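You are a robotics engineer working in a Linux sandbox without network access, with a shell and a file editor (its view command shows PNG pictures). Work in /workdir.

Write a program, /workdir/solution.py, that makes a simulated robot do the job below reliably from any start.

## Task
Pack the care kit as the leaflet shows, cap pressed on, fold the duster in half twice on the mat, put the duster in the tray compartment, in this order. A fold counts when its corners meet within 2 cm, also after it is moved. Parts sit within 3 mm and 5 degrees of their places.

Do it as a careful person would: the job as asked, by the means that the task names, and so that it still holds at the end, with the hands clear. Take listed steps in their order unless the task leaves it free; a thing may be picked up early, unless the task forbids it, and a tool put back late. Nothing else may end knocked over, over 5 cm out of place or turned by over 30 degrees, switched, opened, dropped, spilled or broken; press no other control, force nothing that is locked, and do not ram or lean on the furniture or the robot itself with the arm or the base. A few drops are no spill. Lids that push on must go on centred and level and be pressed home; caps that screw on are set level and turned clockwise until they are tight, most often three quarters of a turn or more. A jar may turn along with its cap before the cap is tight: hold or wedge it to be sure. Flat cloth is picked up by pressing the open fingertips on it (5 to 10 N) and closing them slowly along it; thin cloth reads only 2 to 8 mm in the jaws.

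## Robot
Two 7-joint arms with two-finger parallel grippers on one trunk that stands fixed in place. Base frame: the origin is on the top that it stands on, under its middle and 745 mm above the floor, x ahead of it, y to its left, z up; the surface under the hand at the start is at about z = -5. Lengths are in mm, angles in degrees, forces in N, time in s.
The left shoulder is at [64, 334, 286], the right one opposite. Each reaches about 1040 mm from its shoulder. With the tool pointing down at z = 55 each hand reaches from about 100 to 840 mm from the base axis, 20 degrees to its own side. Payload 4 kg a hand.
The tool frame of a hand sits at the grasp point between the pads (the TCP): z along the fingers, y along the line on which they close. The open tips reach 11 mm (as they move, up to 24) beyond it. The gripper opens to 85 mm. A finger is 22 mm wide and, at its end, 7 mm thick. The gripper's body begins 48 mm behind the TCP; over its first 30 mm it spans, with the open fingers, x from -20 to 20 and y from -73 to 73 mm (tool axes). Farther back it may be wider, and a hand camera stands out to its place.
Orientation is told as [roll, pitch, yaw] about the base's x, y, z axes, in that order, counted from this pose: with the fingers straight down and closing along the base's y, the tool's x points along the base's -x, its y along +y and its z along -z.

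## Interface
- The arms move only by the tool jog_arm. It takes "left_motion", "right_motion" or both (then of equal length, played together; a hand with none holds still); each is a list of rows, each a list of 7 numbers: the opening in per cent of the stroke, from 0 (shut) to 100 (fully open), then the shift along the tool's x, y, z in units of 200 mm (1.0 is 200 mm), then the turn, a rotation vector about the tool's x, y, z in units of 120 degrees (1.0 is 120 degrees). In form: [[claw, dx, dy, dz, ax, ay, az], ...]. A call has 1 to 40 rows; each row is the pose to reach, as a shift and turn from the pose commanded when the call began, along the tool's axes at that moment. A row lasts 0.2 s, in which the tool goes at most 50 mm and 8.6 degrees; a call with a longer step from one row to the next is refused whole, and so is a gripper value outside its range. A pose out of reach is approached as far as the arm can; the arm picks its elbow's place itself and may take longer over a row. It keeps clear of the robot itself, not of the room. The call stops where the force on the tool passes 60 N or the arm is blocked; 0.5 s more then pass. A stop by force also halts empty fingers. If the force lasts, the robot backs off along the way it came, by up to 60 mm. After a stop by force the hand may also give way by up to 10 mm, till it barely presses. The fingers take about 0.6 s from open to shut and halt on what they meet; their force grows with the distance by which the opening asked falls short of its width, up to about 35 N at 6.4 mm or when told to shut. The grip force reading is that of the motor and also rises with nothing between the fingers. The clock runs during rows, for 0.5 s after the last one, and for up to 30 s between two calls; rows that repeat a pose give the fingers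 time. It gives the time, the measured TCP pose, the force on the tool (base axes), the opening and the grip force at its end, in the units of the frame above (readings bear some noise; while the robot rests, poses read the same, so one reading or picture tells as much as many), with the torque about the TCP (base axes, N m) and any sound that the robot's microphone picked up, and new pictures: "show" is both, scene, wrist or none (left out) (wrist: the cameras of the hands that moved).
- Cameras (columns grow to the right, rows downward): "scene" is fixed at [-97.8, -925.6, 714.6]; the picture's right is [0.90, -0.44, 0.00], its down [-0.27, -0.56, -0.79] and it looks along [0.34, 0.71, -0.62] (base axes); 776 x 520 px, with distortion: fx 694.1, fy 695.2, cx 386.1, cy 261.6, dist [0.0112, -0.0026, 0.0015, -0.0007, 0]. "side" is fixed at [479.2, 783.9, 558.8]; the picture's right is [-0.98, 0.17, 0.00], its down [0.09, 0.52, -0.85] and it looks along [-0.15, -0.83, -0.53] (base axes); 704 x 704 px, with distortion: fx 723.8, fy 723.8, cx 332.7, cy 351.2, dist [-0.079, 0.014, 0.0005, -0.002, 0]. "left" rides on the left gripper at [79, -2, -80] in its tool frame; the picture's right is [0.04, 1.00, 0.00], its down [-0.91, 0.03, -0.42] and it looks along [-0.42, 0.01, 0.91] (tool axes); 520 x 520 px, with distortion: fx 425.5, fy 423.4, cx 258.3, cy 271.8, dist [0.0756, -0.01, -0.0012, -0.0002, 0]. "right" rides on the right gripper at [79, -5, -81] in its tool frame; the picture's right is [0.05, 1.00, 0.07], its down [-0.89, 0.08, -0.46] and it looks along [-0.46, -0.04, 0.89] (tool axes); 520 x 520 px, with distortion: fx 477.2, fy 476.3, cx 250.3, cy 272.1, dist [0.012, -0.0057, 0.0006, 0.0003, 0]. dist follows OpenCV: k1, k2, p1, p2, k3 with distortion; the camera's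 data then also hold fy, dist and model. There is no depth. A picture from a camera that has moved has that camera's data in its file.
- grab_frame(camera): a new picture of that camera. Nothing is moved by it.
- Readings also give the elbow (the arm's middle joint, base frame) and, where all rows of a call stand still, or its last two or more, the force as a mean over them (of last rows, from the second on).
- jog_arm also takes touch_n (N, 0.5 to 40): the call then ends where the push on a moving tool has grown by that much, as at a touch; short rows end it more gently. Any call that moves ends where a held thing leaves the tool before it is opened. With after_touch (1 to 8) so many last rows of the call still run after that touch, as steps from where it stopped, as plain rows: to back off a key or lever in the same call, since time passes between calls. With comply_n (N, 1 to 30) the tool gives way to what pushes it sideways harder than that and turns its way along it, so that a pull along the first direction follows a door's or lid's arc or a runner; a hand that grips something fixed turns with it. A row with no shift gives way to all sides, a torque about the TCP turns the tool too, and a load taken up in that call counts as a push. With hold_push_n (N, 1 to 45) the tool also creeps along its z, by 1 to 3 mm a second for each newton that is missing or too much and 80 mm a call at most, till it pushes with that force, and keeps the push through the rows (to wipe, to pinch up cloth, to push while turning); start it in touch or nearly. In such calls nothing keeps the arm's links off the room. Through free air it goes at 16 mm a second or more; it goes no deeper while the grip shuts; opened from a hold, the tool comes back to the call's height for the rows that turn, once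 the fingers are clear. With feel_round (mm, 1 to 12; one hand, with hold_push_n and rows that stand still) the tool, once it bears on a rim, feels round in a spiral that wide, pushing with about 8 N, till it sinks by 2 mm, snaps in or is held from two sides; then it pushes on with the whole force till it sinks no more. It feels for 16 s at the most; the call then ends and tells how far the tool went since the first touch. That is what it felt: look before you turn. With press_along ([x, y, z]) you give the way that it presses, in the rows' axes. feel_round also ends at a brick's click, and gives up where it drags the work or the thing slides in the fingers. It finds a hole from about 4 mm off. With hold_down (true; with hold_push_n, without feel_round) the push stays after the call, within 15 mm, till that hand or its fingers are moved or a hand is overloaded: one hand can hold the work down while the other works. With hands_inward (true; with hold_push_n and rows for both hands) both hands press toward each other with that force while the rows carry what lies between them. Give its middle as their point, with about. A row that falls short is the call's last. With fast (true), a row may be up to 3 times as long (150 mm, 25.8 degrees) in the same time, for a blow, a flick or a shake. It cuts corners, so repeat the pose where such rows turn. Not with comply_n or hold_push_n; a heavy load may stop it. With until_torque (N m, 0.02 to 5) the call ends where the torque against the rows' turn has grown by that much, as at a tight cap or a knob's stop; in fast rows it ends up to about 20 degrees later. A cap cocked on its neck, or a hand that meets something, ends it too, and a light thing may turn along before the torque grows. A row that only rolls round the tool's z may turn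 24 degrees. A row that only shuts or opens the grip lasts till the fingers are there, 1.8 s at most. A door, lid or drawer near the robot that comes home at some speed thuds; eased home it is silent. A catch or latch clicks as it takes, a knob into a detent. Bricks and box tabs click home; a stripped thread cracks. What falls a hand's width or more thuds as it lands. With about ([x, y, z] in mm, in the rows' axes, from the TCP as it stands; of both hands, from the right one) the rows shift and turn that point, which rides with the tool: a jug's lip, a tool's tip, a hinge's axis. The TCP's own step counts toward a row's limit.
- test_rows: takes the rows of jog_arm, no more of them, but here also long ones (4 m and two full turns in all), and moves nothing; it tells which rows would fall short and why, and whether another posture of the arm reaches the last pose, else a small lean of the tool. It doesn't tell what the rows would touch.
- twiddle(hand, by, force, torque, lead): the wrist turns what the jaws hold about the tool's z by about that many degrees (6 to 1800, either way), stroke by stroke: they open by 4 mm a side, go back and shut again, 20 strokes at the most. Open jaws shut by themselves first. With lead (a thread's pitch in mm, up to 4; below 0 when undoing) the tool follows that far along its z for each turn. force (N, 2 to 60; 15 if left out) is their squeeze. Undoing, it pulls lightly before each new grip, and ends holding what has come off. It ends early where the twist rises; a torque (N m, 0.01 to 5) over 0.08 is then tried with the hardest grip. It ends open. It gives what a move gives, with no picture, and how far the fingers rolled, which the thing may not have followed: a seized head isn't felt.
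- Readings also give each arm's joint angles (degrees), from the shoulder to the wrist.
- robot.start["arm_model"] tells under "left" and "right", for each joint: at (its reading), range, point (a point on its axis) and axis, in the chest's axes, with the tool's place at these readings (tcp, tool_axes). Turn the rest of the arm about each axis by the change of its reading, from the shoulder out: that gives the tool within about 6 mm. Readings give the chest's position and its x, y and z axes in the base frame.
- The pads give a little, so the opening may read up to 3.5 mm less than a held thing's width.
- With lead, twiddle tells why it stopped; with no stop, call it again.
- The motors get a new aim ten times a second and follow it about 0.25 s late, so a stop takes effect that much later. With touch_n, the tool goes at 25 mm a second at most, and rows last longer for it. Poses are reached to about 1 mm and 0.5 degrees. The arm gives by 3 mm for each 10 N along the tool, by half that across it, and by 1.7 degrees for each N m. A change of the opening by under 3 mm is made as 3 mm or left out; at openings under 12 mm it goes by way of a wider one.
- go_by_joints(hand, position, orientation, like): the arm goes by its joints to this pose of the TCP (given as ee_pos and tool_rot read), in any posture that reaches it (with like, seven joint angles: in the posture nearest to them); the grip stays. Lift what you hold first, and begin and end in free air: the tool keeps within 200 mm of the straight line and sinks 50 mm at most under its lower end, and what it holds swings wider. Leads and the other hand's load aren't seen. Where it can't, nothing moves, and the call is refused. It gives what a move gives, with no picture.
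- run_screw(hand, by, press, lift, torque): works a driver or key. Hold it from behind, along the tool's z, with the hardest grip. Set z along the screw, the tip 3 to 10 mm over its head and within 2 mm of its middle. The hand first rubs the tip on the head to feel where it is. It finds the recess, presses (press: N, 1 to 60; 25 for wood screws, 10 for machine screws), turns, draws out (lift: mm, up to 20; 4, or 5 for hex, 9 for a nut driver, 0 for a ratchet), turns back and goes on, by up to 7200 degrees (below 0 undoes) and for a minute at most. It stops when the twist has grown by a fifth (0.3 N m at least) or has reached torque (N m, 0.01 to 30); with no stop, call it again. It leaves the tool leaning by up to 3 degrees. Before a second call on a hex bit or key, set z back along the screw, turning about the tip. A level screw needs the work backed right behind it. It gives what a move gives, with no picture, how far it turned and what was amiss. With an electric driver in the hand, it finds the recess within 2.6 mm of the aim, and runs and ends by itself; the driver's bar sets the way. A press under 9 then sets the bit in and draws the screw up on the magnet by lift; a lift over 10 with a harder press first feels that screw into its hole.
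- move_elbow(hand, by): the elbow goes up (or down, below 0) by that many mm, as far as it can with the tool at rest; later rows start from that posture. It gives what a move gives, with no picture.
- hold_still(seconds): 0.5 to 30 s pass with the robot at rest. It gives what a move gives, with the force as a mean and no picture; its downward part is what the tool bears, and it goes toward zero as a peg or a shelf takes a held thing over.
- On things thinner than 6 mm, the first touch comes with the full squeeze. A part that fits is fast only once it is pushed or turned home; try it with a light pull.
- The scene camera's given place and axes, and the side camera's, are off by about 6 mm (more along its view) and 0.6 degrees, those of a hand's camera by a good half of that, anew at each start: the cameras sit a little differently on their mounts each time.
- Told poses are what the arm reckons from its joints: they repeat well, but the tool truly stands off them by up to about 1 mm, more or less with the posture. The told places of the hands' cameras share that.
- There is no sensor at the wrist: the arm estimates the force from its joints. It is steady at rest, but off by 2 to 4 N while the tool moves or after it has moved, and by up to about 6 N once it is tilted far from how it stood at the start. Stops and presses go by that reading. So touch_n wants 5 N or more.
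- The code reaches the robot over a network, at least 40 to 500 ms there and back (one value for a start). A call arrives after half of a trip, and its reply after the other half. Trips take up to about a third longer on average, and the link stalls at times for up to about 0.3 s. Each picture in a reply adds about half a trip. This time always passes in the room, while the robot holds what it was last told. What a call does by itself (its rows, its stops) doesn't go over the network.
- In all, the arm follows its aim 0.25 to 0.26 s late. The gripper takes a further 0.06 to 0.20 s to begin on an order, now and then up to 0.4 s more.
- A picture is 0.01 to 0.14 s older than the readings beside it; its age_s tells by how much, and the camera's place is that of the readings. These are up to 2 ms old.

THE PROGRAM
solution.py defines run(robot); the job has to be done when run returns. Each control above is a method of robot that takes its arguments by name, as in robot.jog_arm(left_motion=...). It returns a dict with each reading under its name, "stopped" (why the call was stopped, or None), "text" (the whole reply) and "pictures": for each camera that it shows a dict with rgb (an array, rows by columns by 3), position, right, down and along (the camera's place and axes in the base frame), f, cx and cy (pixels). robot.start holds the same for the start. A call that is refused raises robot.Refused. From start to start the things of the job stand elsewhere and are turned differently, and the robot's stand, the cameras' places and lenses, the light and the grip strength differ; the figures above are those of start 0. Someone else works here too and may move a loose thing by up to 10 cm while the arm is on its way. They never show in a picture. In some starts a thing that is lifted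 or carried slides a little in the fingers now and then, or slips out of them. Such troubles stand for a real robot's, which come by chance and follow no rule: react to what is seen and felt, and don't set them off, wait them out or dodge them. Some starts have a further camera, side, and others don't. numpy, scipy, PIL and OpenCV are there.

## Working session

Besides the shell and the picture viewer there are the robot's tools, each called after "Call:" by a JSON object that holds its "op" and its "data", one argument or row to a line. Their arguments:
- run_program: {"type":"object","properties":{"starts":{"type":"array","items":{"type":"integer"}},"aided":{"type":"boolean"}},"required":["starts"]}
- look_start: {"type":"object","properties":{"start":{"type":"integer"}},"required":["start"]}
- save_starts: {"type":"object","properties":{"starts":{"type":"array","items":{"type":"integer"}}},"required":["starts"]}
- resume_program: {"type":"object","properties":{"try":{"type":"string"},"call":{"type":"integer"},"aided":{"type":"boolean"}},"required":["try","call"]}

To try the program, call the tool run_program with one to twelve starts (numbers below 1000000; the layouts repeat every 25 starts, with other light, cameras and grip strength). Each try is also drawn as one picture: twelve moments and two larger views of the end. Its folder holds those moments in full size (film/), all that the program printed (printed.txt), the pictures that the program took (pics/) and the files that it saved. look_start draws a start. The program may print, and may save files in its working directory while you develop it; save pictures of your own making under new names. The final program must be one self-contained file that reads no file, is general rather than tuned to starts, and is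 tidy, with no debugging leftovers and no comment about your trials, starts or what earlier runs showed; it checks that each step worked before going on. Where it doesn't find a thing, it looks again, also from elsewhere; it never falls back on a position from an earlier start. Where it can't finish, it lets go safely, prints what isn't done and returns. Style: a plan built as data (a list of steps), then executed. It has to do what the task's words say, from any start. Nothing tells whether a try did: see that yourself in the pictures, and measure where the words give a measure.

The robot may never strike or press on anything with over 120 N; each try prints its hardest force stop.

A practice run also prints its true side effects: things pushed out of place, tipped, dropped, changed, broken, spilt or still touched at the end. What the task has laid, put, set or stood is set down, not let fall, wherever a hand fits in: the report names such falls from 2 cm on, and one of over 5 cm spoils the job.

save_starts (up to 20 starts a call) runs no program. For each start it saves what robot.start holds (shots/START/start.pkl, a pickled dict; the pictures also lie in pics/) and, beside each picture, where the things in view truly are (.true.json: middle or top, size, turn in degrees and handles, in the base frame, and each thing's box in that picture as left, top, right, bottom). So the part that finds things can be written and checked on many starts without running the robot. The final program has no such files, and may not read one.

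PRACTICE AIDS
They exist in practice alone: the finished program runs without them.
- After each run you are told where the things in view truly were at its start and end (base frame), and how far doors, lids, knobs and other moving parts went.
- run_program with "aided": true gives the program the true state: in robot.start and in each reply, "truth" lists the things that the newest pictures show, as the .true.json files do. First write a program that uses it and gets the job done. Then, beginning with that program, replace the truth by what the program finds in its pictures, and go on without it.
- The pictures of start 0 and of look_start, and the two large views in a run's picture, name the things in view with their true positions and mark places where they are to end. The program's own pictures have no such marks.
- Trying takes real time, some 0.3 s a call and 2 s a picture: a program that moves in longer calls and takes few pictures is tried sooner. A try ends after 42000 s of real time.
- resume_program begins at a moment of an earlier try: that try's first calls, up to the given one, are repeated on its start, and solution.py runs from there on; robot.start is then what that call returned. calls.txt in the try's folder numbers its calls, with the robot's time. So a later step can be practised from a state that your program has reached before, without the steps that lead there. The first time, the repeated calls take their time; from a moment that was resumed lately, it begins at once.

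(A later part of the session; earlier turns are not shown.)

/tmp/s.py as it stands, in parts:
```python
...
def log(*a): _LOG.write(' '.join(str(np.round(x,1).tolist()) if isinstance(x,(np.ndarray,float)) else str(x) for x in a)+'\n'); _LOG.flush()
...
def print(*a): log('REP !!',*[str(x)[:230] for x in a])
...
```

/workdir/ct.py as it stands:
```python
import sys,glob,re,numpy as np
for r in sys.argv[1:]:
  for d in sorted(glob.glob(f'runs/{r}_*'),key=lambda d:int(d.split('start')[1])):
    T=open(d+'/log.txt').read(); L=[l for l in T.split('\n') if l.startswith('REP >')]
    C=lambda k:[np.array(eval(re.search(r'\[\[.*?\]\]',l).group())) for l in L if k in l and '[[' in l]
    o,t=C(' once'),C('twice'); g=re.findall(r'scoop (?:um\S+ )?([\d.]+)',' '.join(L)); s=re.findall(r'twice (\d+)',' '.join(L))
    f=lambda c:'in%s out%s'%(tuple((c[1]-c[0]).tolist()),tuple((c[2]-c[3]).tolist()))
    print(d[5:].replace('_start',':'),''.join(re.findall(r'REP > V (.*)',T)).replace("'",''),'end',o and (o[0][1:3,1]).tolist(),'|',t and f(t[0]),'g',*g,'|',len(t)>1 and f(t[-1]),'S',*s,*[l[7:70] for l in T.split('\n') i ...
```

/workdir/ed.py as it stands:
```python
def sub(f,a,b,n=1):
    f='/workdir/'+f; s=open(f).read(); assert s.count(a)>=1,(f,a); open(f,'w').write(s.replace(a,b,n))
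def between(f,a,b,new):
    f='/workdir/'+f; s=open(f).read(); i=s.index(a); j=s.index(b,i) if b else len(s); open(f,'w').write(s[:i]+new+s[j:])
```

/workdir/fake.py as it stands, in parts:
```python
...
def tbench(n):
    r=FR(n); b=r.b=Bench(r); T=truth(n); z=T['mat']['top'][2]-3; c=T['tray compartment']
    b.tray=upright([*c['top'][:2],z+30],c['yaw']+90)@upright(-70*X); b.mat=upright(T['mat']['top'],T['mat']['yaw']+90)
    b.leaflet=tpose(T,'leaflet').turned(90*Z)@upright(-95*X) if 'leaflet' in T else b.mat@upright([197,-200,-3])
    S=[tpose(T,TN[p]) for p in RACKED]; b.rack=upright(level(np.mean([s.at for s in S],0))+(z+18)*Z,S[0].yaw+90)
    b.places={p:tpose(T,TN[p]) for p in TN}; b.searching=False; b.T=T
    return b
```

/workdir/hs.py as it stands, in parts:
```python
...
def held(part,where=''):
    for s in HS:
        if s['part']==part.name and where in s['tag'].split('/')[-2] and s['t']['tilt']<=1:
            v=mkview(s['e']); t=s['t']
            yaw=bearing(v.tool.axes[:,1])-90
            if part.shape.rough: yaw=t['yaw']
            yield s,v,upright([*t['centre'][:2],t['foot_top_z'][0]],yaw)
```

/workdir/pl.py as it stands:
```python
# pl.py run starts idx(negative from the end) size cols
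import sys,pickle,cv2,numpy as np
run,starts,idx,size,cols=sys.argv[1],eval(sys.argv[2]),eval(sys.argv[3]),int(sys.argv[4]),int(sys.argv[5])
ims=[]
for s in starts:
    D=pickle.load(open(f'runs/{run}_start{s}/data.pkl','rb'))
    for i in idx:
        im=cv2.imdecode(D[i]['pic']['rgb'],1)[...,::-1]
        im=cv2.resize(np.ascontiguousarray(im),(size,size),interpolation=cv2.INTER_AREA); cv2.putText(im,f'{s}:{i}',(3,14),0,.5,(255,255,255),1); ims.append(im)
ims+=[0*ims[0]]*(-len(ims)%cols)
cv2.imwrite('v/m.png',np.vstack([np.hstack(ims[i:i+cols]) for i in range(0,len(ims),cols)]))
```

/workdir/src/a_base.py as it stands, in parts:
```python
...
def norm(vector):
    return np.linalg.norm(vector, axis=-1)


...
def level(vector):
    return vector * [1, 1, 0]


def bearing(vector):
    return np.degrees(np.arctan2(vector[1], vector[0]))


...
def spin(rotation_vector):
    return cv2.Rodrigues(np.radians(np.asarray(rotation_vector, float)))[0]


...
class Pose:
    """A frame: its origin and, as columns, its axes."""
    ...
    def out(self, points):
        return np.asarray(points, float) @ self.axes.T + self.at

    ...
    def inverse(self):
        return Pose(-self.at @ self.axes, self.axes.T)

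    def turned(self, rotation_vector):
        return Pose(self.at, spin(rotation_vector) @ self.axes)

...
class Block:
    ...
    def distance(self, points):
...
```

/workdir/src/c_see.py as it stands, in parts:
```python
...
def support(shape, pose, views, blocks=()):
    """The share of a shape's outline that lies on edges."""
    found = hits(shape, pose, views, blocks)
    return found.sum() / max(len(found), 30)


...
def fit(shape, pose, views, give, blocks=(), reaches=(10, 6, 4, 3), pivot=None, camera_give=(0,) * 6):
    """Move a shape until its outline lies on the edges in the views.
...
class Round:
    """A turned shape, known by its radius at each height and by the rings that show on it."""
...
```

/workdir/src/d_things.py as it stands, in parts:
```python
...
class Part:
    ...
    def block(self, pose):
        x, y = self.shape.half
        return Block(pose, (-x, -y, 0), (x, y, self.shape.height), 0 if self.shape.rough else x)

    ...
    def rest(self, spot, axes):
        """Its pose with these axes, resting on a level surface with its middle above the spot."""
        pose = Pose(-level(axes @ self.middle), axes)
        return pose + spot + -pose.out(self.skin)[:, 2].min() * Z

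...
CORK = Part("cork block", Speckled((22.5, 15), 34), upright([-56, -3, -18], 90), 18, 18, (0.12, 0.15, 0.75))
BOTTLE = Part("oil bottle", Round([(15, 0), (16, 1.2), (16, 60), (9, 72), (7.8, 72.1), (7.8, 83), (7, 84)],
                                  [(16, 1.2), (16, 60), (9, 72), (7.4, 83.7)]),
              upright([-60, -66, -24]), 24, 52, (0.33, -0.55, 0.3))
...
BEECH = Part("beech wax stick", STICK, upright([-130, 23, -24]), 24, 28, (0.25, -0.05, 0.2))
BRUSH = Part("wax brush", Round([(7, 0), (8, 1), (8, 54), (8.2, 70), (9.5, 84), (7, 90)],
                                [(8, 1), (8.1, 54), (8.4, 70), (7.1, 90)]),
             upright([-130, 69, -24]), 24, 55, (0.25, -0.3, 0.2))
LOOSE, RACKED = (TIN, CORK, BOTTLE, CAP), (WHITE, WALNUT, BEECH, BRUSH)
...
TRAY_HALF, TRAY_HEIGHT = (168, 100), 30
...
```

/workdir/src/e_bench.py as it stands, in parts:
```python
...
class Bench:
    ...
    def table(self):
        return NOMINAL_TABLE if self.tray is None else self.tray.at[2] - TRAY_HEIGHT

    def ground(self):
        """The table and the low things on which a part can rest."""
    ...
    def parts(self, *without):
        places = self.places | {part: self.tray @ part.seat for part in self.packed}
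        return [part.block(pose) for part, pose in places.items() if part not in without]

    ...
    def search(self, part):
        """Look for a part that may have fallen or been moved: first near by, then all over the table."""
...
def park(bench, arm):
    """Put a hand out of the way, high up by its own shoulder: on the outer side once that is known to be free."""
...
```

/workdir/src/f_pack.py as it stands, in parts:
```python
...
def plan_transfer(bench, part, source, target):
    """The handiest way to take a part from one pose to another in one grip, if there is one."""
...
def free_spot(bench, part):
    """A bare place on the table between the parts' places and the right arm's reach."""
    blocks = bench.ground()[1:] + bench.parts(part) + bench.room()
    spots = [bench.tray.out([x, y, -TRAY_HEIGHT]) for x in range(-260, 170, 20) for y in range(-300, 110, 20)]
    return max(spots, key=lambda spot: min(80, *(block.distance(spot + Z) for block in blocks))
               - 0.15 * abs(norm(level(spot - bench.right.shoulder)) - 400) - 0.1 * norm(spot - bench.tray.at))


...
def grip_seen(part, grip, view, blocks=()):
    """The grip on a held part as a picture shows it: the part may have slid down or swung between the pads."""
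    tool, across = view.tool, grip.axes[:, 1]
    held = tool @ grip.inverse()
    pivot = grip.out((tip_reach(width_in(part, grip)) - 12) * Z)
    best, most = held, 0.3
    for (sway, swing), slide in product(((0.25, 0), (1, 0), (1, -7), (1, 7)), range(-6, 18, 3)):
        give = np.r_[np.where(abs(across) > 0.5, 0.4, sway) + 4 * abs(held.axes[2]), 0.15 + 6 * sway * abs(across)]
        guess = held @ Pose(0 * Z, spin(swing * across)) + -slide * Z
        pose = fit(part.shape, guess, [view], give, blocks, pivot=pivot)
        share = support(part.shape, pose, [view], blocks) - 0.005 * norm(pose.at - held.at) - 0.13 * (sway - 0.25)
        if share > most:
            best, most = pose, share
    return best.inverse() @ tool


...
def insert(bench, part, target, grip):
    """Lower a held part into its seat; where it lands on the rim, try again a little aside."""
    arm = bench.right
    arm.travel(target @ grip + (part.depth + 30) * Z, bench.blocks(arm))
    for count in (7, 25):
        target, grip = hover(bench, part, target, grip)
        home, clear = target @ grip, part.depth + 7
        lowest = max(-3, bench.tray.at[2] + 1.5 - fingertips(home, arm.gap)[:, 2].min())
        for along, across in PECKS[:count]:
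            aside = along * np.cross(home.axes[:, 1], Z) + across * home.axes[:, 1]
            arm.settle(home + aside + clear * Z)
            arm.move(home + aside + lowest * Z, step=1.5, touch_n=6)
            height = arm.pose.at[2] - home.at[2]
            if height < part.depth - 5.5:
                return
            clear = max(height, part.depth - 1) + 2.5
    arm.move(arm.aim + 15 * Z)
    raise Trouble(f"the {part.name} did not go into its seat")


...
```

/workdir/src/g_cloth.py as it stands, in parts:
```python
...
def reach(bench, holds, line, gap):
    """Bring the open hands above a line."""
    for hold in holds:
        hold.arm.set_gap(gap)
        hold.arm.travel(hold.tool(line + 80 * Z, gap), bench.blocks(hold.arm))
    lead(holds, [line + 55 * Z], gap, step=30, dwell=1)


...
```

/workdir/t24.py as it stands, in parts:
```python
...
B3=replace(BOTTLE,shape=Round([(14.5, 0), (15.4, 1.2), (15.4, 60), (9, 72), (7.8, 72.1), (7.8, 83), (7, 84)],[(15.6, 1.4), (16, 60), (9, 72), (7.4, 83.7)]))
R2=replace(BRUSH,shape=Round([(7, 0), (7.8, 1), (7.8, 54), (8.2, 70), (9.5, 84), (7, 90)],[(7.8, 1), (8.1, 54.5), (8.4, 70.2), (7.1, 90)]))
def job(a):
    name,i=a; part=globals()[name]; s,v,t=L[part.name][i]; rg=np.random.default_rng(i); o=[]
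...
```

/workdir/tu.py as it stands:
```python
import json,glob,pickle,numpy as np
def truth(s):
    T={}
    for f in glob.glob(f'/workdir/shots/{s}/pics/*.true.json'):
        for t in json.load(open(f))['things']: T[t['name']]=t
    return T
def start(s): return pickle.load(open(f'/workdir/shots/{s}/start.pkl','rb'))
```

```bash
cd /workdir && cat fake.py dry.py; head -30 t17.py; sed -n 360,420p runs/065_start31/log.txt | grep -E 'TR plan|REP'
```

```text
exec(open('/workdir/ds.py').read())
from tu import start
import copy
class FR:
    class Refused(Exception): pass
    def __init__(s,n): s.start=start(n); s.r={k:v for k,v in s.start.items() if k!='pictures'}; s.r.update(stopped=None,text=''); s.log=[]; s.b=None
    def grab_frame(s,camera): return s.start
    def setp(s,h,p):
        a=getattr(s.b,h); s.r[h+'_ee_pos']=p.at; s.r[h+'_tool_rot']=Rotation.from_matrix(p.axes@FINGERS_DOWN).as_euler('xyz',degrees=True); s.r[h+'_joint angles']=a.joints_for(p); s.log.append((h,p))
    def go_by_joints(s,hand,position,orientation,like):
        s.setp(hand,Pose(np.array(position),Rotation.from_euler('xyz',orientation,degrees=True).as_matrix()@FINGERS_DOWN)); return s.r
    def jog_arm(s,**k):
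        for h in('left','right'):
            if h+'_motion' in k: a=getattr(s.b,h); s.setp(h,a.aim); s.r[h+'_finger_gap']=a.aim_gap
        return s.r
def tbench(n):
    r=FR(n); b=r.b=Bench(r); T=truth(n); z=T['mat']['top'][2]-3; c=T['tray compartment']
    b.tray=upright([*c['top'][:2],z+30],c['yaw']+90)@upright(-70*X); b.mat=upright(T['mat']['top'],T['mat']['yaw']+90)
    b.leaflet=tpose(T,'leaflet').turned(90*Z)@upright(-95*X) if 'leaflet' in T else b.mat@upright([197,-200,-3])
    S=[tpose(T,TN[p]) for p in RACKED]; b.rack=upright(level(np.mean([s.at for s in S],0))+(z+18)*Z,S[0].yaw+90)
    b.places={p:tpose(T,TN[p]) for p in TN}; b.searching=False; b.T=T
    return b
# dry run of solution.py with a fake robot (no physics, start pictures only)
import sys,os,traceback; sys.path.insert(0,'/workdir'); os.makedirs('/tmp/dry',exist_ok=True); os.chdir('/tmp/dry')
import tu
for n in eval(sys.argv[1]):
    G={'DRY':1}; exec(compile(open('/workdir/solution.py').read(),'solution.py','exec'),G); np=G['np']; Rotation=G['Rotation']; arms={}
    oi=G['Arm'].__init__
    def ni(s,body,name): arms[name]=s; oi(s,body,name)
    G['Arm'].__init__=ni
    class FR:
        class Refused(Exception): pass
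        def __init__(s): s.start=tu.start(n); s.start['truth']=list(tu.truth(n).values()); s.r={k:v for k,v in s.start.items() if k!='pictures'}; s.r.update(stopped=None,text=''); s.worst=99
        def grab_frame(s,camera): return s.start
        def setp(s,h,p):
            s.r[h+'_ee_pos']=p.at; s.r[h+'_tool_rot']=Rotation.from_matrix(p.axes@G['FINGERS_DOWN']).as_euler('xyz',degrees=True); s.r[h+'_joint angles']=arms[h].joints_for(p); s.worst=min(s.worst,arms[h].slack(p)); arms[h].slack(p)<0 and print(h,p.at.round(),arms[h].joints_for(p).round(),[f.name for f in traceback.extract_stack()][-7:-3])
        def go_by_joints(s,hand,position,orientation,like): s.setp(hand,G['Pose'](np.array(position),Rotation.from_euler('xyz',orientation,degrees=True).as_matrix()@G['FINGERS_DOWN'])); return s.r
        def jog_arm(s,**k):
            for h in arms:
                if h+'_motion' in k: s.setp(h,arms[h].aim); s.r[h+'_finger_gap']=max(3,arms[h].aim_gap)
            return s.r
    r=FR(); G['run'](r); L=open('log.txt').read()
    print(n,'slack %.1f'%r.worst,[l[:150] for l in L.split('\n') if '!!' in l],L[L.index('CRASH'):][-500:] if 'CRASH' in L else '')
import sys,time
from fake import *
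import tu
for n in range(25):
    b=tbench(n); b.packed=list(LOOSE+RACKED)
    C=np.array(tu.truth(n)['duster']['own_corners']); du=upright(level(C.mean(0))+b.mat.at[2]*Z,b.mat.yaw+wrap(bearing(C[3]-C[0])-b.mat.yaw,90))
    out=[]
    for u,yaw,lean in ((35,0,20),(35,0,5),(80,0,20),(35,-20,20),(35,-40,20)):
        st=b.mat@upright([u,223,0],yaw); path=[leaning(st.turned(-90*Z),x,z,lean) for x,z in FIRST_LAY]
        corners=[du,du+150*Z,path[0]]; stops=[(du,55),*((a.toward(c,s),0) for a,c in zip(corners,corners[1:]) for s in (.3,.6,.85)),*((c,0) for c in path)]
        best=(-99,)
        for cl,cr in product((1,-1),(1,-1)):
            H=(Hold(b.left,113,0,cl),Hold(b.right,-113,0,cr)); sl=min(h.arm.slack(h.tool(*s)) for h in H for s in stops[1:]); r=room_between(H,stops)
            hc=sum(hold_cost(h,stops[1:],b.parts()+b.room()) for h in H)
            best=max(best,(min(r,30)-50*(hc==np.inf),r,sl,hc))
        out.append('%3.0f/%2.0f/%-3.0f'%best[1:])
    print('%2d'%n,'mat',b.mat.at[:2].round().astype(int),round(b.mat.yaw),'du',b.mat.into(du.at)[:2].round().astype(int),round(wrap(du.yaw-b.mat.yaw)),'sl %.0f'%b.left.slack(Hold(b.left,113,0,1).tool(du,55)),*out,flush=True)
TR plan_transfer oil bottle None (0.1s)
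TR plan_transfer oil bottle None (0.1s)
TR plan_transfer oil bottle None (0.1s)
TR plan_transfer oil bottle 47.4 pitch -125 (0.4s)
TR plan_transfer oil bottle None (0.1s)
TR plan_transfer oil bottle None (0.1s)
TR plan_transfer oil bottle None (0.1s)
TR plan_transfer oil bottle 0.0 pitch -90 (0.5s)
```

```bash
cd /workdir && cp -r src old/src_065 && python3 - <<'E'
from ed import *
sub('src/d_things.py','''Round([(15, 0), (16, 1.2), (16, 60), (9, 72), (7.8, 72.1), (7.8, 83), (7, 84)],
                                  [(16, 1.2), (16, 60), (9, 72), (7.4, 83.7)]),''','''Round([(15, 0), (15.4, 1.2), (15.4, 59), (16, 60), (9, 72), (7.8, 72.1), (7.8, 83), (7, 84)],
                                  [(15.6, 1.4), (16, 60), (9, 72), (7.4, 83.7)]),''')
sub('src/d_things.py','''Round([(7, 0), (8, 1), (8, 54), (8.2, 70), (9.5, 84), (7, 90)],
                                [(8, 1), (8.1, 54), (8.4, 70), (7.1, 90)]),''','''Round([(7, 0), (7.8, 1), (7.8, 54), (8.2, 70), (9.5, 84), (7, 90)],
                                [(7.8, 1), (8.1, 54.5), (8.4, 70.2), (7.1, 90)]),''')
between('src/f_pack.py','    for (sway, swing), slide in product','    return best.inverse() @ tool','''    for (swung, swing), slide in product(((False, 0), (True, 0), (True, -7), (True, 7)), range(-9, 18, 3)):
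        shift, turn, doubt = (1, 6, 0.22) if swung else (0.2, 0.3, 0)
        give = np.r_[np.where(abs(across) > 0.5, 0.4, shift) + 4 * abs(held.axes[2]), 0.15 + turn * abs(across)]
        guess = held @ Pose(0 * Z, spin(swing * across)) + -slide * Z
        pose = fit(part.shape, guess, [view], give, blocks, pivot=pivot)
        share = support(part.shape, pose, [view], blocks) - 0.005 * norm(pose.at - held.at) - doubt
        if share > most:
            best, most = pose, share
''')
sub('src/f_pack.py','if height < part.depth - 5.5:','if height < max(part.depth / 2 + 0.5, lowest + 3):')
E
cat ed.py; sed -n '/^def grip_seen/,/^def pull_out/p' src/f_pack.py
```

```text
def sub(f,a,b,n=1):
    f='/workdir/'+f; s=open(f).read(); assert s.count(a)>=1,(f,a); open(f,'w').write(s.replace(a,b,n))
def between(f,a,b,new):
    f='/workdir/'+f; s=open(f).read(); i=s.index(a); j=s.index(b,i) if b else len(s); open(f,'w').write(s[:i]+new+s[j:])
def grip_seen(part, grip, view, blocks=()):
    """The grip on a held part as a picture shows it: the part may have slid down or swung between the pads."""
    tool, across = view.tool, grip.axes[:, 1]
    held = tool @ grip.inverse()
    pivot = grip.out((tip_reach(width_in(part, grip)) - 12) * Z)
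    best, most = held, 0.3
    for (swung, swing), slide in product(((False, 0), (True, 0), (True, -7), (True, 7)), range(-9, 18, 3)):
        shift, turn, doubt = (1, 6, 0.22) if swung else (0.2, 0.3, 0)
        give = np.r_[np.where(abs(across) > 0.5, 0.4, shift) + 4 * abs(held.axes[2]), 0.15 + turn * abs(across)]
        guess = held @ Pose(0 * Z, spin(swing * across)) + -slide * Z
        pose = fit(part.shape, guess, [view], give, blocks, pivot=pivot)
        share = support(part.shape, pose, [view], blocks) - 0.005 * norm(pose.at - held.at) - doubt
        if share > most:
            best, most = pose, share
    return best.inverse() @ tool


def pull_out(arm, part, width):
```

```bash
cd /workdir && python3 - <<'E'
from ed import *
between('src/f_pack.py','def free_spot(','def drag_clear','''def table_rests(bench, part):
    """Poses for a part, standing or lying, at a few bare places on the table within the right arm's reach."""
    blocks, shoulder = bench.ground()[1:] + bench.parts(part) + bench.room(), bench.right.shoulder
    spots = bench.tray.out(list(product(range(-260, 170, 20), range(-300, 110, 20), [-TRAY_HEIGHT])))
    room = np.min([block.distance(spots + Z) for block in blocks], 0)
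    merit = np.minimum(room, 80) - 0.15 * abs(norm(level(spots - shoulder)) - 400) - 0.1 * norm(spots - bench.tray.at)
    chosen = []
    for index in np.argsort(-merit):
        if room[index] > 45 and all(norm(spots[index] - other) > 110 for other in chosen):
            chosen.append(spots[index])
    turns = [(0, 0), (0, 90)] + [(90, yaw) for yaw in range(0, 360, 45)]
    return [part.rest(spot, spin((bearing(shoulder - spot) + yaw) * Z) @ spin(tip * Y) @ spin(90 * Z))
            for spot in chosen[:3] for tip, yaw in turns]


def plan_detour(bench, part, source):
    """The first of up to three transfers that take a part to its seat by way of rests on the table."""
    goals, rests = [bench.tray @ part.seat], table_rests(bench, part)
    for _ in range(2):
        onward = [(rest, first_transfer(bench, part, rest, goals[:3])) for rest in rests]
        goals = [rest for rest, _ in sorted((each for each in onward if each[1]), key=lambda each: each[1].cost)]
        if transfer := first_transfer(bench, part, source, goals):
            return transfer
    return None


def first_transfer(bench, part, source, targets):
    return next(filter(None, (plan_transfer(bench, part, source, target) for target in targets)), None)


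''')
E
cat > t27.py <<'E'
from fake import *
import multiprocessing as mp
def job(a):
    n,pi,tip=a; part=(LOOSE+RACKED)[pi]; b=tbench(n); rg=np.random.default_rng(n*10+pi); b.packed=list((LOOSE+RACKED)[:pi]); park(b,b.left); t0=time.process_time()
    bl=b.ground()[1:]+b.parts(part)+b.room()
    while 1:
        spot=b.tray.out([rg.uniform(-260,100),rg.uniform(-280,50),-30]); src=part.rest(spot,spin(rg.uniform(0,360)*Z)@spin(tip*Y)@spin(90*rg.integers(2)*Z))
        if min(k.distance(src.out(part.skin)).min() for k in bl)>25: break
    o=''
    for i in range(6):
        if plan_transfer(b,part,src,b.tray@part.seat): o+='D'; break
        t=plan_detour(b,part,src)
        if not t: o+='x'; break
        o+='s' if t.target.axes[2,2]>.9 else 'l'
        src=t.target.turned(rg.normal(0,4)*Z)+np.r_[rg.normal(0,4,2),0]
    return o,time.process_time()-t0
with mp.Pool() as P:
    for pi,tip in eval(sys.argv[1]):
        R=P.map(job,[(n,pi,tip) for n in range(25)]); print((LOOSE+RACKED)[pi].name,tip,' '.join(r[0] for r in R),'%.0fs'%max(r[1] for r in R),flush=True)
E
time OMP_NUM_THREADS=1 python3 t27.py '[(2,90),(3,90),(3,180),(1,90),(4,90),(7,90)]'
```

```text
oil bottle 90 D lD D lD lD lD lD lD lD D lD lD D lD D D D lD lD D lD D lD D lD 15s
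bottle cap 90 D lD lD D lD lD lD lD lD D lD D D D lD lD D D lD lD D D lD D D 14s
bottle cap 180 lD lD lD lD lD lD lD lD lD lD lD lD lD lD lD lD lD lD lD lD lD lD lD lD lD 22s
cork block 90 sD sD D x x D sD x D D D x sD x sD D x D D D lsD sD D D x 12s
white wax stick 90 D D D D lD D D D D D D D D D D D D D D D D D D D D 19s
wax brush 90 D lD D D D D lD D D lD lD lD D D D D D lD D D D D D lD lD 16s
real	8m20.337s
user	16m2.019s
sys	0m0.637s
```

```bash
cd /workdir && python3 - <<'E'
from ed import *
sub('src/f_pack.py','def table_rests(bench, part):','def table_rests(bench, part, source):')
between('src/f_pack.py','    turns = [(0, 0), (0, 90)]','def plan_detour','''    lying = spin(-bearing(source.axes[:, 2]) * Z) @ source.axes if abs(source.axes[2, 2]) < 0.05 else spin(90 * Y)
    turns = [(np.eye(3), 0), (np.eye(3), 90)] + [(lying, yaw) for yaw in range(0, 360, 45)]
    return [part.rest(spot, spin((bearing(shoulder - spot) + yaw) * Z) @ axes)
            for spot in chosen[:3] for axes, yaw in turns]


''')
sub('src/f_pack.py','table_rests(bench, part)\n','table_rests(bench, part, source)\n')
E
time OMP_NUM_THREADS=1 python3 t27.py '[(1,90)]'; python3 ct.py 065; python3 pl.py 065 '(37,44)' '(-4,-3,-2,-1)' 400 4
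```

```text
cork block 90 sD sD D x lD D sD x D D D lD sD lD sD D lD D D D lsD sD D D lD 13s
065:28  end [-269, -271] | in(1, 10) out(4, 14) g 2.0 5.2 | in(-2, 3) out(-1, 4) S 14 8
065:29  end [-269, -270] | in(1, 2) out(1, 2) g 2.4 6.4 | in(-1, 0) out(-1, 0) S 4 5
065:30  end [-269, -269] | in(3, 3) out(2, 1) g 2.2 11.8 | in(4, 1) out(2, -7) S 5 11 pack the beech wax stick: the right arm was stopped: stopped in
065:31  end [] | [] g | False S pack the oil bottle: the oil bottle is not in its seat
065:32  end [-269, -270] | in(2, 1) out(1, 1) g 2.0 11.6 | in(4, 1) out(2, -8) S 2 11
065:33  end [-270, -270] | in(0, 4) out(1, 3) g 2.5 12.0 | in(1, 1) out(-3, -8) S 5 14 pack the cork block: the fingers met something above the cork b
065:36  end [-270, -271] | in(4, 1) out(1, 1) g 2.1 12.0 | in(5, 1) out(0, -9) S 4 14 pack the oil bottle: the right arm was stopped: stopped in row 
065:37  end [-269, -269] | in(3, 3) out(1, 1) g 2.3 3.6 | in(3, 1) out(1, -5) S 4 10 10 check the duster in the compartment: the duster is not within t
065:40  end [] | [] g | False S pack the bottle cap: the right arm was stopped: stopped in row 
065:41  end [-269, -270] | in(3, 2) out(0, 1) g 2.4 13.6 | in(4, -9) out(2, -9) S 4 12
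065:42  end [-269, -269] | in(1, 5) out(2, 4) g 2.3 5.2 | in(0, 4) out(2, 4) S 6 7
065:44  end [-269, -269] | in(2, 14) out(8, 13) g 2.3 11.5 | in(3, 7) out(-3, -8) S 16 20
real	0m41.985s
user	1m16.868s
sys	0m0.321s
```

View /workdir/v/m.png

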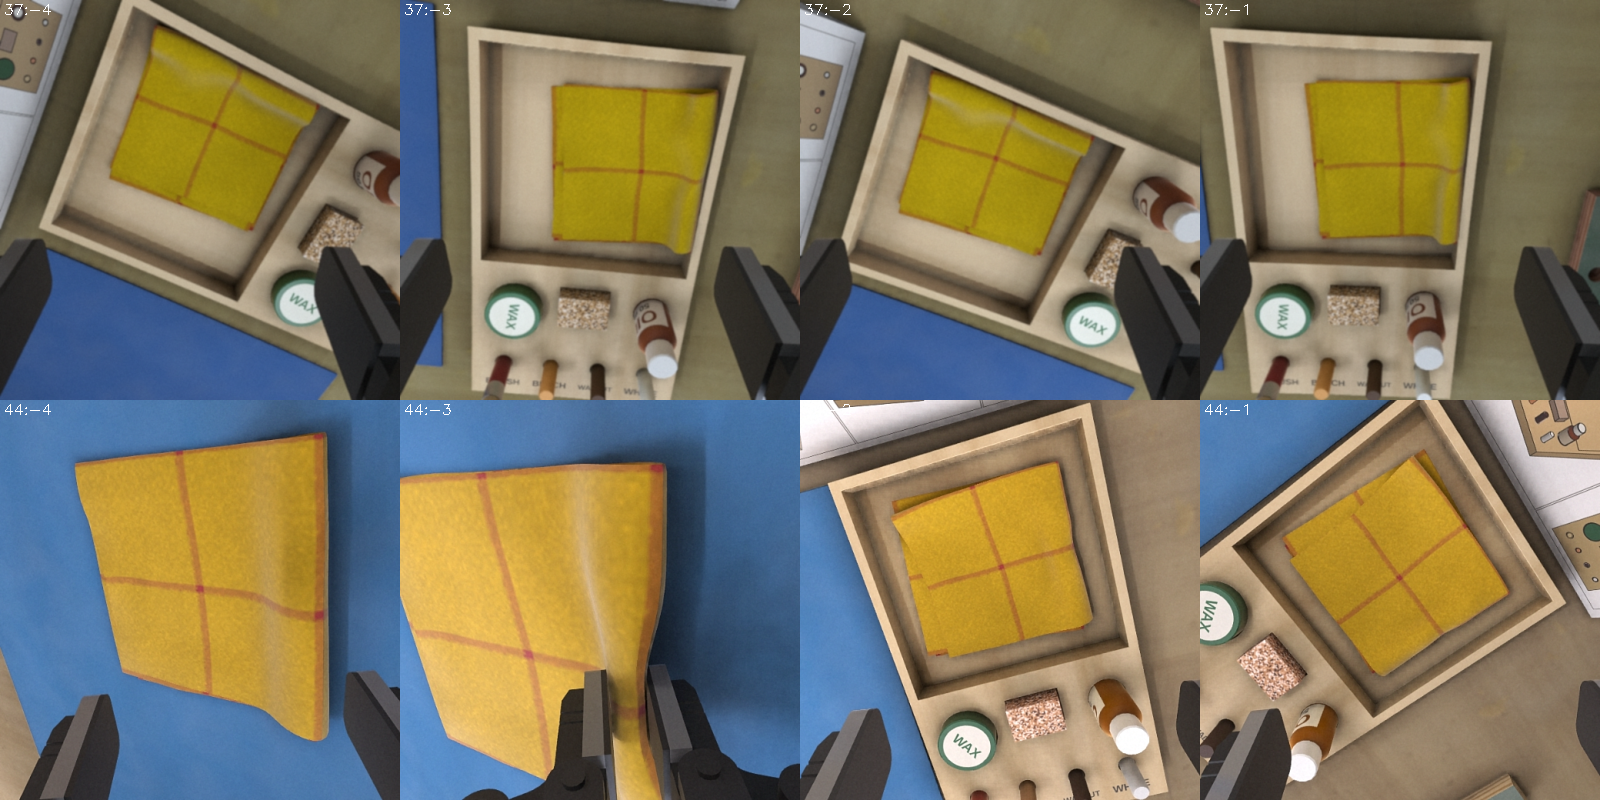

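```bash
cd /workdir && cat ct.py; for f in runs/0{5,6}[0-9]_*/log.txt; do awk -v f=$f '/REP STEP check the duster in/{a=1} a&&/REP > twice/{print substr(f,6,12),$4,$(NF-4),$NF; exit}' $f; done | tr '\n' ';'
```

```text
import sys,glob,re,numpy as np
for r in sys.argv[1:]:
  for d in sorted(glob.glob(f'runs/{r}_*'),key=lambda d:int(d.split('start')[1])):
    T=open(d+'/log.txt').read(); L=[l for l in T.split('\n') if l.startswith('REP >')]
    C=lambda k:[np.array(eval(re.search(r'\[\[.*?\]\]',l).group())) for l in L if k in l and '[[' in l]
    o,t=C(' once'),C('twice'); g=re.findall(r'scoop (?:um\S+ )?([\d.]+)',' '.join(L)); s=re.findall(r'twice (\d+)',' '.join(L))
    f=lambda c:'in%s out%s'%(tuple((c[1]-c[0]).tolist()),tuple((c[2]-c[3]).tolist()))
    print(d[5:].replace('_start',':'),''.join(re.findall(r'REP > V (.*)',T)).replace("'",''),'end',o and (o[0][1:3,1]).tolist(),'|',t and f(t[0]),'g',*g,'|',len(t)>1 and f(t[-1]),'S',*s,*[l[7:70] for l in T.split('\n') if l.startswith(('REP !!','REP CRASH'))][:1])
052_start0/l 4 d f0.02;052_start12/ 9 d f0.00;052_start21/ 7 d f0.00;052_start3/l 5 d f0.00;052_start5/l 5 d f0.00;052_start6/l 9 d f0.00;052_start8/l 8 d f0.00;054_start27/ 33 [13,17] 11.2;054_start34/ 20 [-5,-7] 12.0;054_start35/ 9 [5,0] 14.4;054_start38/ 6 [-2,-15] 3.3;054_start39/ 11 [5,0] 13.6;054_start43/ 5 [2,-5] 5.9;065_start28/ 8 [1,3] 5.2;065_start29/ 5 [-1,-5] 6.4;065_start30/ 11 [6,2] 11.8;065_start32/ 11 [2,-3] 11.6;065_start33/ 14 [3,2] 12.0;065_start36/ 14 [2,2] 12.0;065_start37/ 10 [-3,-35] 3.6;065_start41/ 12 [6,-5] 13.6;065_start42/ 7 [7,2] 5.2;065_start44/ 20 [7,9] 11.5;
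```

```bash
cd /workdir && awk '/REP STEP put the duster/{a=1} a' runs/065_start37/log.txt | cut -c1-170 | head -24; echo; awk '/REP STEP put the duster/{a=1} a' runs/065_start42/log.txt | cut -c1-170 | sed -n 6,16p; cat mx.sh mk.sh; cat dev/x.py dev/cx.py; cat rs2.sh; ls dev; cat dev/r4.py
```

```text
REP STEP put the duster in the compartment #437
#438 t811.5 jog r  [328.4, 19.2, 227.9] [-0.1, 9.8, -94.3] F [-0.5, 0.5, -1.5] gap 69.9 0.1 q [45, 17, -3, 102, -6, 53, 40] 
#439 t813.7 go_ r  [375.9, -46.2, 123.0] [-29.9, 0.0, -132.8] F [-1.0, -1.8, -0.2] gap 69.9 0.1 q [23, 37, 0, 101, -32, 60, 45] 
#440 t814.7 jog r  [375.9, -46.1, 97.1] [-29.9, 0.0, -132.8] F [-0.7, -1.8, 0.1] gap 69.9 0.0 q [22, 40, -1, 102, -32, 57, 47] 
#441 PIC right stow/check_unmoved
#442 t816.3 jog r  [375.6, -46.1, 42.1] [-29.9, 0.0, -132.8] F [-2.1, -2.4, 0.8] gap 69.9 0.1 q [21, 46, -2, 103, -34, 50, 51] 
#443 t817.3 jog r  [374.5, -44.8, 36.9] [-29.9, 0.0, -132.8] F [-0.8, -2.0, 0.3] gap 69.9 0.0 q [21, 46, -2, 103, -34, 49, 51] 
#444 t819.1 jog r  [352.7, -24.1, 36.3] [-29.8, 0.0, -132.8] F [-2.0, -4.0, -0.2] gap 70.5 0.0 q [24, 46, -3, 105, -37, 46, 50] 
#445 t822.3 jog r  [376.5, -46.2, 32.5] [-30.3, 0.2, -132.6] F [-3.7, -0.9, 5.8] gap 3.6 33.1 q [21, 47, -2, 103, -35, 49, 53] 
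#446 PIC right stow/take
#447 t830.5 jog r  [576.6, -215.2, 42.0] [-15.1, 0.2, -131.4] F [-1.6, -0.3, 6.3] gap 2.9 33.3 q [12, 53, 12, 77, -23, 64, 57] 
#448 t831.9 jog r  [579.7, -220.6, 40.9] [-14.8, -0.1, -131.6] F [-0.4, -2.3, -1.3] gap 13.3 0.2 q [12, 54, 12, 76, -22, 64, 57] 
#449 t833.5 jog r  [583.3, -224.5, 83.7] [-14.8, -0.1, -131.7] F [-0.9, -1.4, -1.7] gap 13.3 0.1 q [11, 50, 12, 74, -21, 69, 55] 
REP STEP check the duster in the compartment #449
#450 t834.5 go_ l  [8.7, 470.7, 450.6] [0.2, -0.1, -70.0] F [-0.4, 0.5, -0.5] gap 45.2 0.2 q [-105, -21, 3, 96, 1, 105, -2] 
#451 t836.5 jog r  [583.4, -224.6, 83.0] [-14.9, -0.1, -131.6] F [-1.0, -1.5, -1.7] gap 85.3 0.0 q [11, 50, 12, 74, -21, 69, 55] 
#452 t842.2 go_ r  [555.0, -184.7, 231.0] [0.0, 10.0, 162.6] F [1.1, -1.3, -0.4] gap 85.3 0.0 q [20, 26, 0, 88, 7, 58, -40] 
#453 t843.0 jog r  [554.9, -184.8, 230.6] [0.0, 10.0, 162.6] F [0.7, -1.6, -0.6] gap 85.3 0.1 q [20, 26, 0, 88, 7, 58, -40] 
#454 PIC right check_stowed/check_fold/find_cloth/find_cloth
#455 t848.1 go_ r  [544.3, -159.7, 230.9] [-0.1, 10.0, -127.4] F [-1.5, -0.4, -2.8] gap 85.3 0.0 q [15, 26, -1, 88, -7, 58, 40] 
#456 t848.9 jog r  [544.3, -159.7, 230.6] [-0.1, 9.9, -127.4] F [-1.5, -0.3, -2.8] gap 85.3 0.0 q [15, 26, -1, 88, -7, 58, 40] 
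#457 PIC right check_stowed/check_fold/find_cloth/find_cloth
REP > twice 10 [[-3,-1],[1,1],[0,-9],[-2,-4]] d [-3,-35] s0.53 y1.61/0.29 scoop 3.6
REP !! check the duster in the compartment: the duster is not within the compartment

#457 t852.0 jog r  [412.1, 88.9, 43.4] [-30.0, 0.0, -173.5] F [-0.8, 2.4, 2.5] gap 70.5 0.0 q [30, 46, -9, 105, -55, 25, 21] 
#458 t853.1 jog r  [411.5, 90.7, 36.9] [-30.0, 0.0, -173.5] F [-0.8, 2.4, 2.5] gap 70.5 0.1 q [30, 46, -9, 105, -55, 24, 22] 
#459 t855.0 jog r  [408.2, 120.6, 36.9] [-30.0, 0.0, -173.4] F [-0.9, 0.0, 1.7] gap 70.5 0.1 q [35, 47, -7, 102, -56, 25, 18] 
#460 t858.3 jog r  [411.8, 86.1, 30.1] [-29.9, 0.2, -173.5] F [0.5, 3.3, 3.3] gap 5.2 6.8 q [29, 47, -10, 105, -57, 23, 24] 
#461 PIC right stow/take
#462 t866.7 jog r  [458.0, -171.9, 38.5] [-14.9, -0.2, -171.7] F [0.3, 0.6, 1.7] gap 5.2 6.2 q [19, 39, 11, 112, -40, 36, 33] 
#463 t868.1 jog r  [459.4, -176.8, 41.3] [-14.9, -0.2, -171.7] F [1.2, 1.0, 1.9] gap 15.6 0.0 q [18, 39, 12, 112, -40, 36, 33] 
#464 t869.9 jog r  [459.5, -182.2, 83.7] [-14.9, -0.2, -171.6] F [-0.1, 1.7, 1.2] gap 15.6 0.1 q [20, 34, 14, 111, -35, 42, 28] 
REP STEP check the duster in the compartment #464
#465 t870.8 go_ l  [111.4, 470.8, 450.9] [0.0, 0.1, -110.0] F [-0.2, 0.5, 0.6] gap 45.2 0.1 q [-66, -22, 2, 96, 1, 105, -2] 
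#466 t872.7 jog r  [459.6, -182.4, 83.3] [-14.9, -0.2, -171.7] F [0.0, 2.9, 1.4] gap 85.2 0.0 q [20, 34, 14, 111, -35, 42, 29] 
#!/bin/bash
cd /workdir; ./mk.sh src/[a-z]_*.py dev/hooks.py dev/hooks2.py dev/tb.py dev/ids.py dev/cx.py dev/x.py
#!/bin/bash
# mk.sh files... : builds solution.py with the arm model embedded (for resumes)
cd /workdir; cat "$@" > solution.py
python3 - <<'F'
import pickle,sys; sys.path.insert(0,'/workdir')
from tu import *
open('/workdir/solution.py','a').write('AM=%r\n'%pickle.dumps(start(0)['arm_model']).hex())
F
python3 /workdir/lint.py
I_=lambda a:str(np.round(a).astype(int).tolist()).replace(' ','')
TC=lambda:np.array(TRUTH['duster']['own_corners'])
def cloth_bench(b,attempt=0):
    G_['B_']=b; truth_bench(b); T=b.tray
    if 'DRY' not in G_: b.calibrate(b.right); b.mat=b.mat+(b.tray.at[2]-T.at[2])*Z; log('REP > tray',T.into(b.tray.at))
    b.packed=list(TN); G_['V']=VARS.get(sid(b.body.robot),{}); G_.update(V); log('REP > V',*V.items())
_fc=find_cloth
def find_cloth(b,face,d):
    if 'DRY' in G_:
        if face is DUSTER: C=TC(); b.cloth=upright(C.mean(0),b.mat.yaw+wrap(bearing(C[3]-C[0])-b.mat.yaw,90))
        park(b,b.left); return b.look_at(b.right,b.cloth.at,d,35,10)
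    was=b.cloth; v=_fc(b,face,d); C=TC()
    log('REP >',face.name[-5:],spread(C) if spread(C)<150 else '',I_(b.cloth.into(C)[:,:2]),'d',I_(was.into(b.cloth.at)[:2]),'s%.2f c%.2f f%.2f'%(support(face,b.cloth,v),cover(b.cloth.out(face.spots),v,b.cloth_tone),cover(b.cloth.out(face.fringe),v,b.cloth_tone or 9))); return v
def check_unmoved(b,face):
    v=[b.right.look()]; p=fit(face,b.cloth,v,(3,3,2,0,0,1),reaches=(8,5,3),pivot=b.cloth.into(b.right.pose.at)); G_['UM']='um%.2f/%d'%(support(face,p,v),len(hits(face,p,v)))
_pinch=pinch
def pinch(H,l): _pinch(H,l); log('REP > pinch',UM,*[(h.place,h.arm.gap) for h in H])
_take=Scoop.take
def take(s,h,fr):
    _take(s,h,fr); h.arm.look(); log('REP > scoop',UM,h.arm.gap)
Scoop.take=take
PLAN=[Step('bench',cloth_bench)]+[replace(s,attempts=1) for s in PLAN if 'duster' in s.name or 'fold' in s.name]
VARS={}

def corners(b,arm=None):
    (arm or b.right).look(); return np.array(TRUTH['duster']['own_corners'])
def spread(C): return round(max(norm(p-q) for p in C for q in C))
def rep(b,name,frame,arm=None):
    C=corners(b,arm); D=frame.into(C)
    log('REP >',name,spread(C) if spread(C)<200 else '',str(np.round(D-(D.mean(0) if spread(C)<200 else 0)).astype(int).tolist()).replace(' ',''),'top',round(TRUTH['duster']['top_z']-b.mat.at[2])); return C
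#!/bin/bash
# rs2.sh 'try try ..' step file : resume build for several tries
cd /workdir; ./mk.sh src/[a-z]_*.py dev/hooks.py dev/hooks2.py dev/cx.py dev/y.py $3
python3 - <<F
import pickle
L=[]
for t in '$1'.split():
    S=pickle.load(open('runs/%s/states.pkl'%t,'rb')); L.append(S['$2']); print(t,L[-1]['n'])
open('solution.py','a').write("ST=pickle.loads(bytes.fromhex(%r))\nPLAN=[Step('load',lambda b,a:load_state(b,min(ST,key=lambda s:norm(s['tcp']-b.right.pose.at))))]+PLAN\n"%pickle.dumps(L).hex())
F
base0.py
base1.py
cx.py
hooks.py
hooks2.py
ids.py
l.py
pack1.py
r1.py
r2.py
r3.py
r4.py
run1.py
run2.py
tb.py
x.py
x_full.py
y.py
def side_pose(b,frame,target):
    a=b.left; a.aim_gap=0; blocks=b.blocks(a)
    for z,x,y,low,roll in product((70,100,130,170),(-25,-60,-90),(-190,-240),(70,0),range(0,360,20)):
        c=frame.out((x,y,z)); d=unit(frame.out(target)-low*Z-c); r=spin(roll*d)@unit(np.cross(d,Z)); p=Pose(c,np.c_[r,np.cross(d,r),d])@a.mount.inverse()
        if a.slack(p)>3 and frame.into(p.at)[0]<-25 and a.clearance([p,p+55*Z],blocks,0)>14:
            with suppress(Trouble): a.route(p,blocks); log('REP > side',x,y,z,low,roll); return p
def side_view(b,frame,at,target):
    b.left.set_gap(0); b.left.travel(side_pose(b,frame,target),b.blocks(b.left)); log("REP >",b.left.clearance([b.left.aim],b.blocks(b.left),80)); b.left.set_gap(80,4)
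def snap(b,frame,name):
    v=b.left.look(); d=DATA[-1]; d['tag']='snap '+name; g=np.stack(np.meshgrid(np.linspace(-70,50,480),[-67.],np.linspace(55,-15,280),indexing='ij'),-1)[:,0].transpose(1,0,2)
    d['grid']=v.project(frame.out(g.reshape(-1,3)))[0 if isinstance(v.project(frame.at[None]),tuple) else slice(None)].reshape(280,480,-1)[...,:2].astype(np.float32)
def exp(bench,a):
    bench.cloth = hem_by_rim(bench) @ upright([-3, DUSTER_HALF, 5]); bench.cloth_tone=0.95
    find_cloth(bench,SQUARE,330)
    crease = on_mat(bench, FOLDED / 2, FLAP - DUSTER_HALF, -90)
    end = bench.tray @ upright([COMPARTMENT_MIDDLE[0], FOLDED / 2 - 2, -COMPARTMENT_DEPTH], -90)
    way = [leaning(crease, -20, 70)] + [leaning(end, x, z, max(0, x / 8)) for x, z in LAST_LAY]
    (hold,), lines = plan_holds(bench, [({bench.right: 0}, MAT_SCOOP.lines(crease) + way)])
    reach(bench, [hold], lines[0], MAT_SCOOP.gap)
    side_view(bench,crease,(-10,-235,65),(0,-67,12))
    S=MAT_SCOOP
    for k in range(1,len(S.stops)):
        Scoop(*S.stops[k-1:k+1]).take(hold,crease); snap(bench,crease,'%s g%.1f'%(S.stops[k],hold.arm.gap))
    carry([hold],[leaning(crease,0,25,22)]); snap(bench,crease,'up')
    carry([hold], way); lay_off([hold], way[-1], hold.arm.gap + 10, 5, 3)
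    bench.cloth = end @ upright([0, -FOLDED / 2, 5], 90); find_cloth(bench,SQUARE,330)
STOPS=((32,14,37),(32,3.8,37),(19,3.8,22),(11.3,3.8,13),(3,5.5,0))
PLAN=[Step('exp',exp,(),1)]
```

```bash
cd /workdir && cat > t28.py <<'E'
import glob,re,numpy as np,sys
from scipy.spatial.transform import Rotation
for d in sorted(glob.glob('runs/05[2-9]_*')+glob.glob('runs/06[0-9]_*')+glob.glob('runs/07[0-9]_*')):
    if d[5:8]<sys.argv[1]: continue
    L=open(d+'/log.txt').read().split('\n')
    i=[i for i,l in enumerate(L) if 'PIC right fold_second/take' in l]
    if not i: continue
    i=i[0]; J=[l for l in L[i-1:i+6] if ' jog r' in l]; P=[[eval(x) for x in re.findall(r'\[[^\]]*\]',l)[:3]] for l in J]
    lean=[round(np.degrees(np.arccos(Rotation.from_euler('xyz',p[1],degrees=True).as_matrix()[2,2]))) for p in P]
    t=[l for l in L[i:] if l.startswith('REP > twice')]
    if not t: continue
    c=np.array(eval(re.search(r'\[\[.*?\]\]',t[0])[0])); o=[l for l in L if l.startswith('REP >  once')]; 
    print(d[5:].replace('_start',':'),lean[2],[re.search(r'gap (\S+ \S+)',l)[1] for l in J[:3:2]],c[:,1],re.search(r' d (\S+)',t[0])[1],o and np.array(eval(re.search(r'\[\[.*?\]\]',o[-1])[0]))[:,1],o and re.search(r' d (\S+)',o[-1])[1])
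E
python3 t28.py 052
```

```text
052:0 25 ['2.0 19.5', '2.4 18.9'] [ -9   0  -3 -11] [0,9] [  -1 -267 -270   -3] [0,-3]
052:12 25 ['2.0 36.3', '2.0 36.8'] [ 0  0 -1 -1] [1,0] [   0 -268 -270   -1] [-1,-1]
052:21 25 ['1.9 26.7', '1.9 27.1'] [ -8  -1   0 -11] [1,7] [  -1 -270 -273   -3] [0,-2]
052:3 20 ['2.3 7.0', '2.3 7.9'] [-4 -1 -2 -6] [1,3] [   0 -269 -270   -2] [-1,-3]
052:5 5 ['1.9 27.7', '1.9 27.7'] [-14  -1  -5 -15] [0,13] [  -2 -270 -271   -3] [1,-3]
052:6 25 ['2.4 4.6', '2.4 4.1'] [ 1  0  0 -2] [0,0] [   0 -268 -270   -3] [2,-2]
052:8 10 ['2.4 14.6', '2.4 14.6'] [-4  1 -1 -6] [1,5] [   1 -267 -270   -1] [0,-3]
054:27 5 ['2.2 6.6', '2.5 7.7'] [-16   0 -17 -19] [3,14] [   0 -268 -231   -4] [1,-1]
054:34 15 ['2.3 13.1', '2.3 14.2'] [-6  2 -1 -9] [-2,7] [   1 -264 -269   -2] [0,-3]
054:35 10 ['2.4 5.0', '2.4 5.1'] [ 1  0 -1 -1] [-1,-1] [   0 -270 -270   -2] [0,-1]
054:38 15 ['1.9 40.5', '1.9 41.1'] [-5  1 -3 -6] [-2,6] [   1 -267 -267    0] [-1,-4]
054:39 25 ['2.5 6.9', '2.5 7.1'] [ 0 -1 -2 -1] [0,0] [   0 -268 -269   -1] [0,-2]
054:43 15 ['2.4 17.8', '2.4 18.2'] [ -7  -1   0 -11] [3,7] [   0 -264 -271   -4] [0,-3]
065:28 15 ['2.0 30.4', '2.0 29.9'] [-10   0   0 -14] [1,10] [   0 -269 -271   -4] [-1,-2]
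065:29 25 ['2.4 3.7', '2.4 3.9'] [-2  0 -1 -3] [1,2] [   1 -269 -270   -1] [0,-1]
065:30 5 ['2.2 6.7', '2.2 7.5'] [-2  1 -2 -3] [0,2] [   1 -269 -269    0] [2,-3]
065:32 20 ['2.0 17.9', '2.0 17.6'] [-1  0 -1 -2] [1,1] [   0 -269 -270   -1] [0,-2]
065:33 10 ['2.5 5.5', '2.9 5.5'] [-4  0 -2 -5] [-2,4] [   0 -270 -270   -1] [0,-3]
065:36 25 ['2.1 15.0', '2.1 15.0'] [ 0  1 -1 -2] [-1,0] [   0 -270 -271   -2] [0,-1]
065:37 25 ['2.3 12.9', '2.3 13.5'] [-2  1 -2 -3] [0,2] [   0 -269 -269   -1] [1,-2]
065:41 25 ['2.4 7.3', '2.4 7.4'] [-1  1 -1 -2] [1,1] [   0 -269 -270   -1] [0,-3]
065:42 15 ['2.3 11.7', '2.3 12.4'] [-5  0 -2 -6] [1,5] [   0 -269 -269   -1] [-1,-3]
065:44 10 ['2.3 3.4', '2.3 4.2'] [-14   0  -3 -16] [2,13] [   0 -269 -269   -2] [-2,-5]
```

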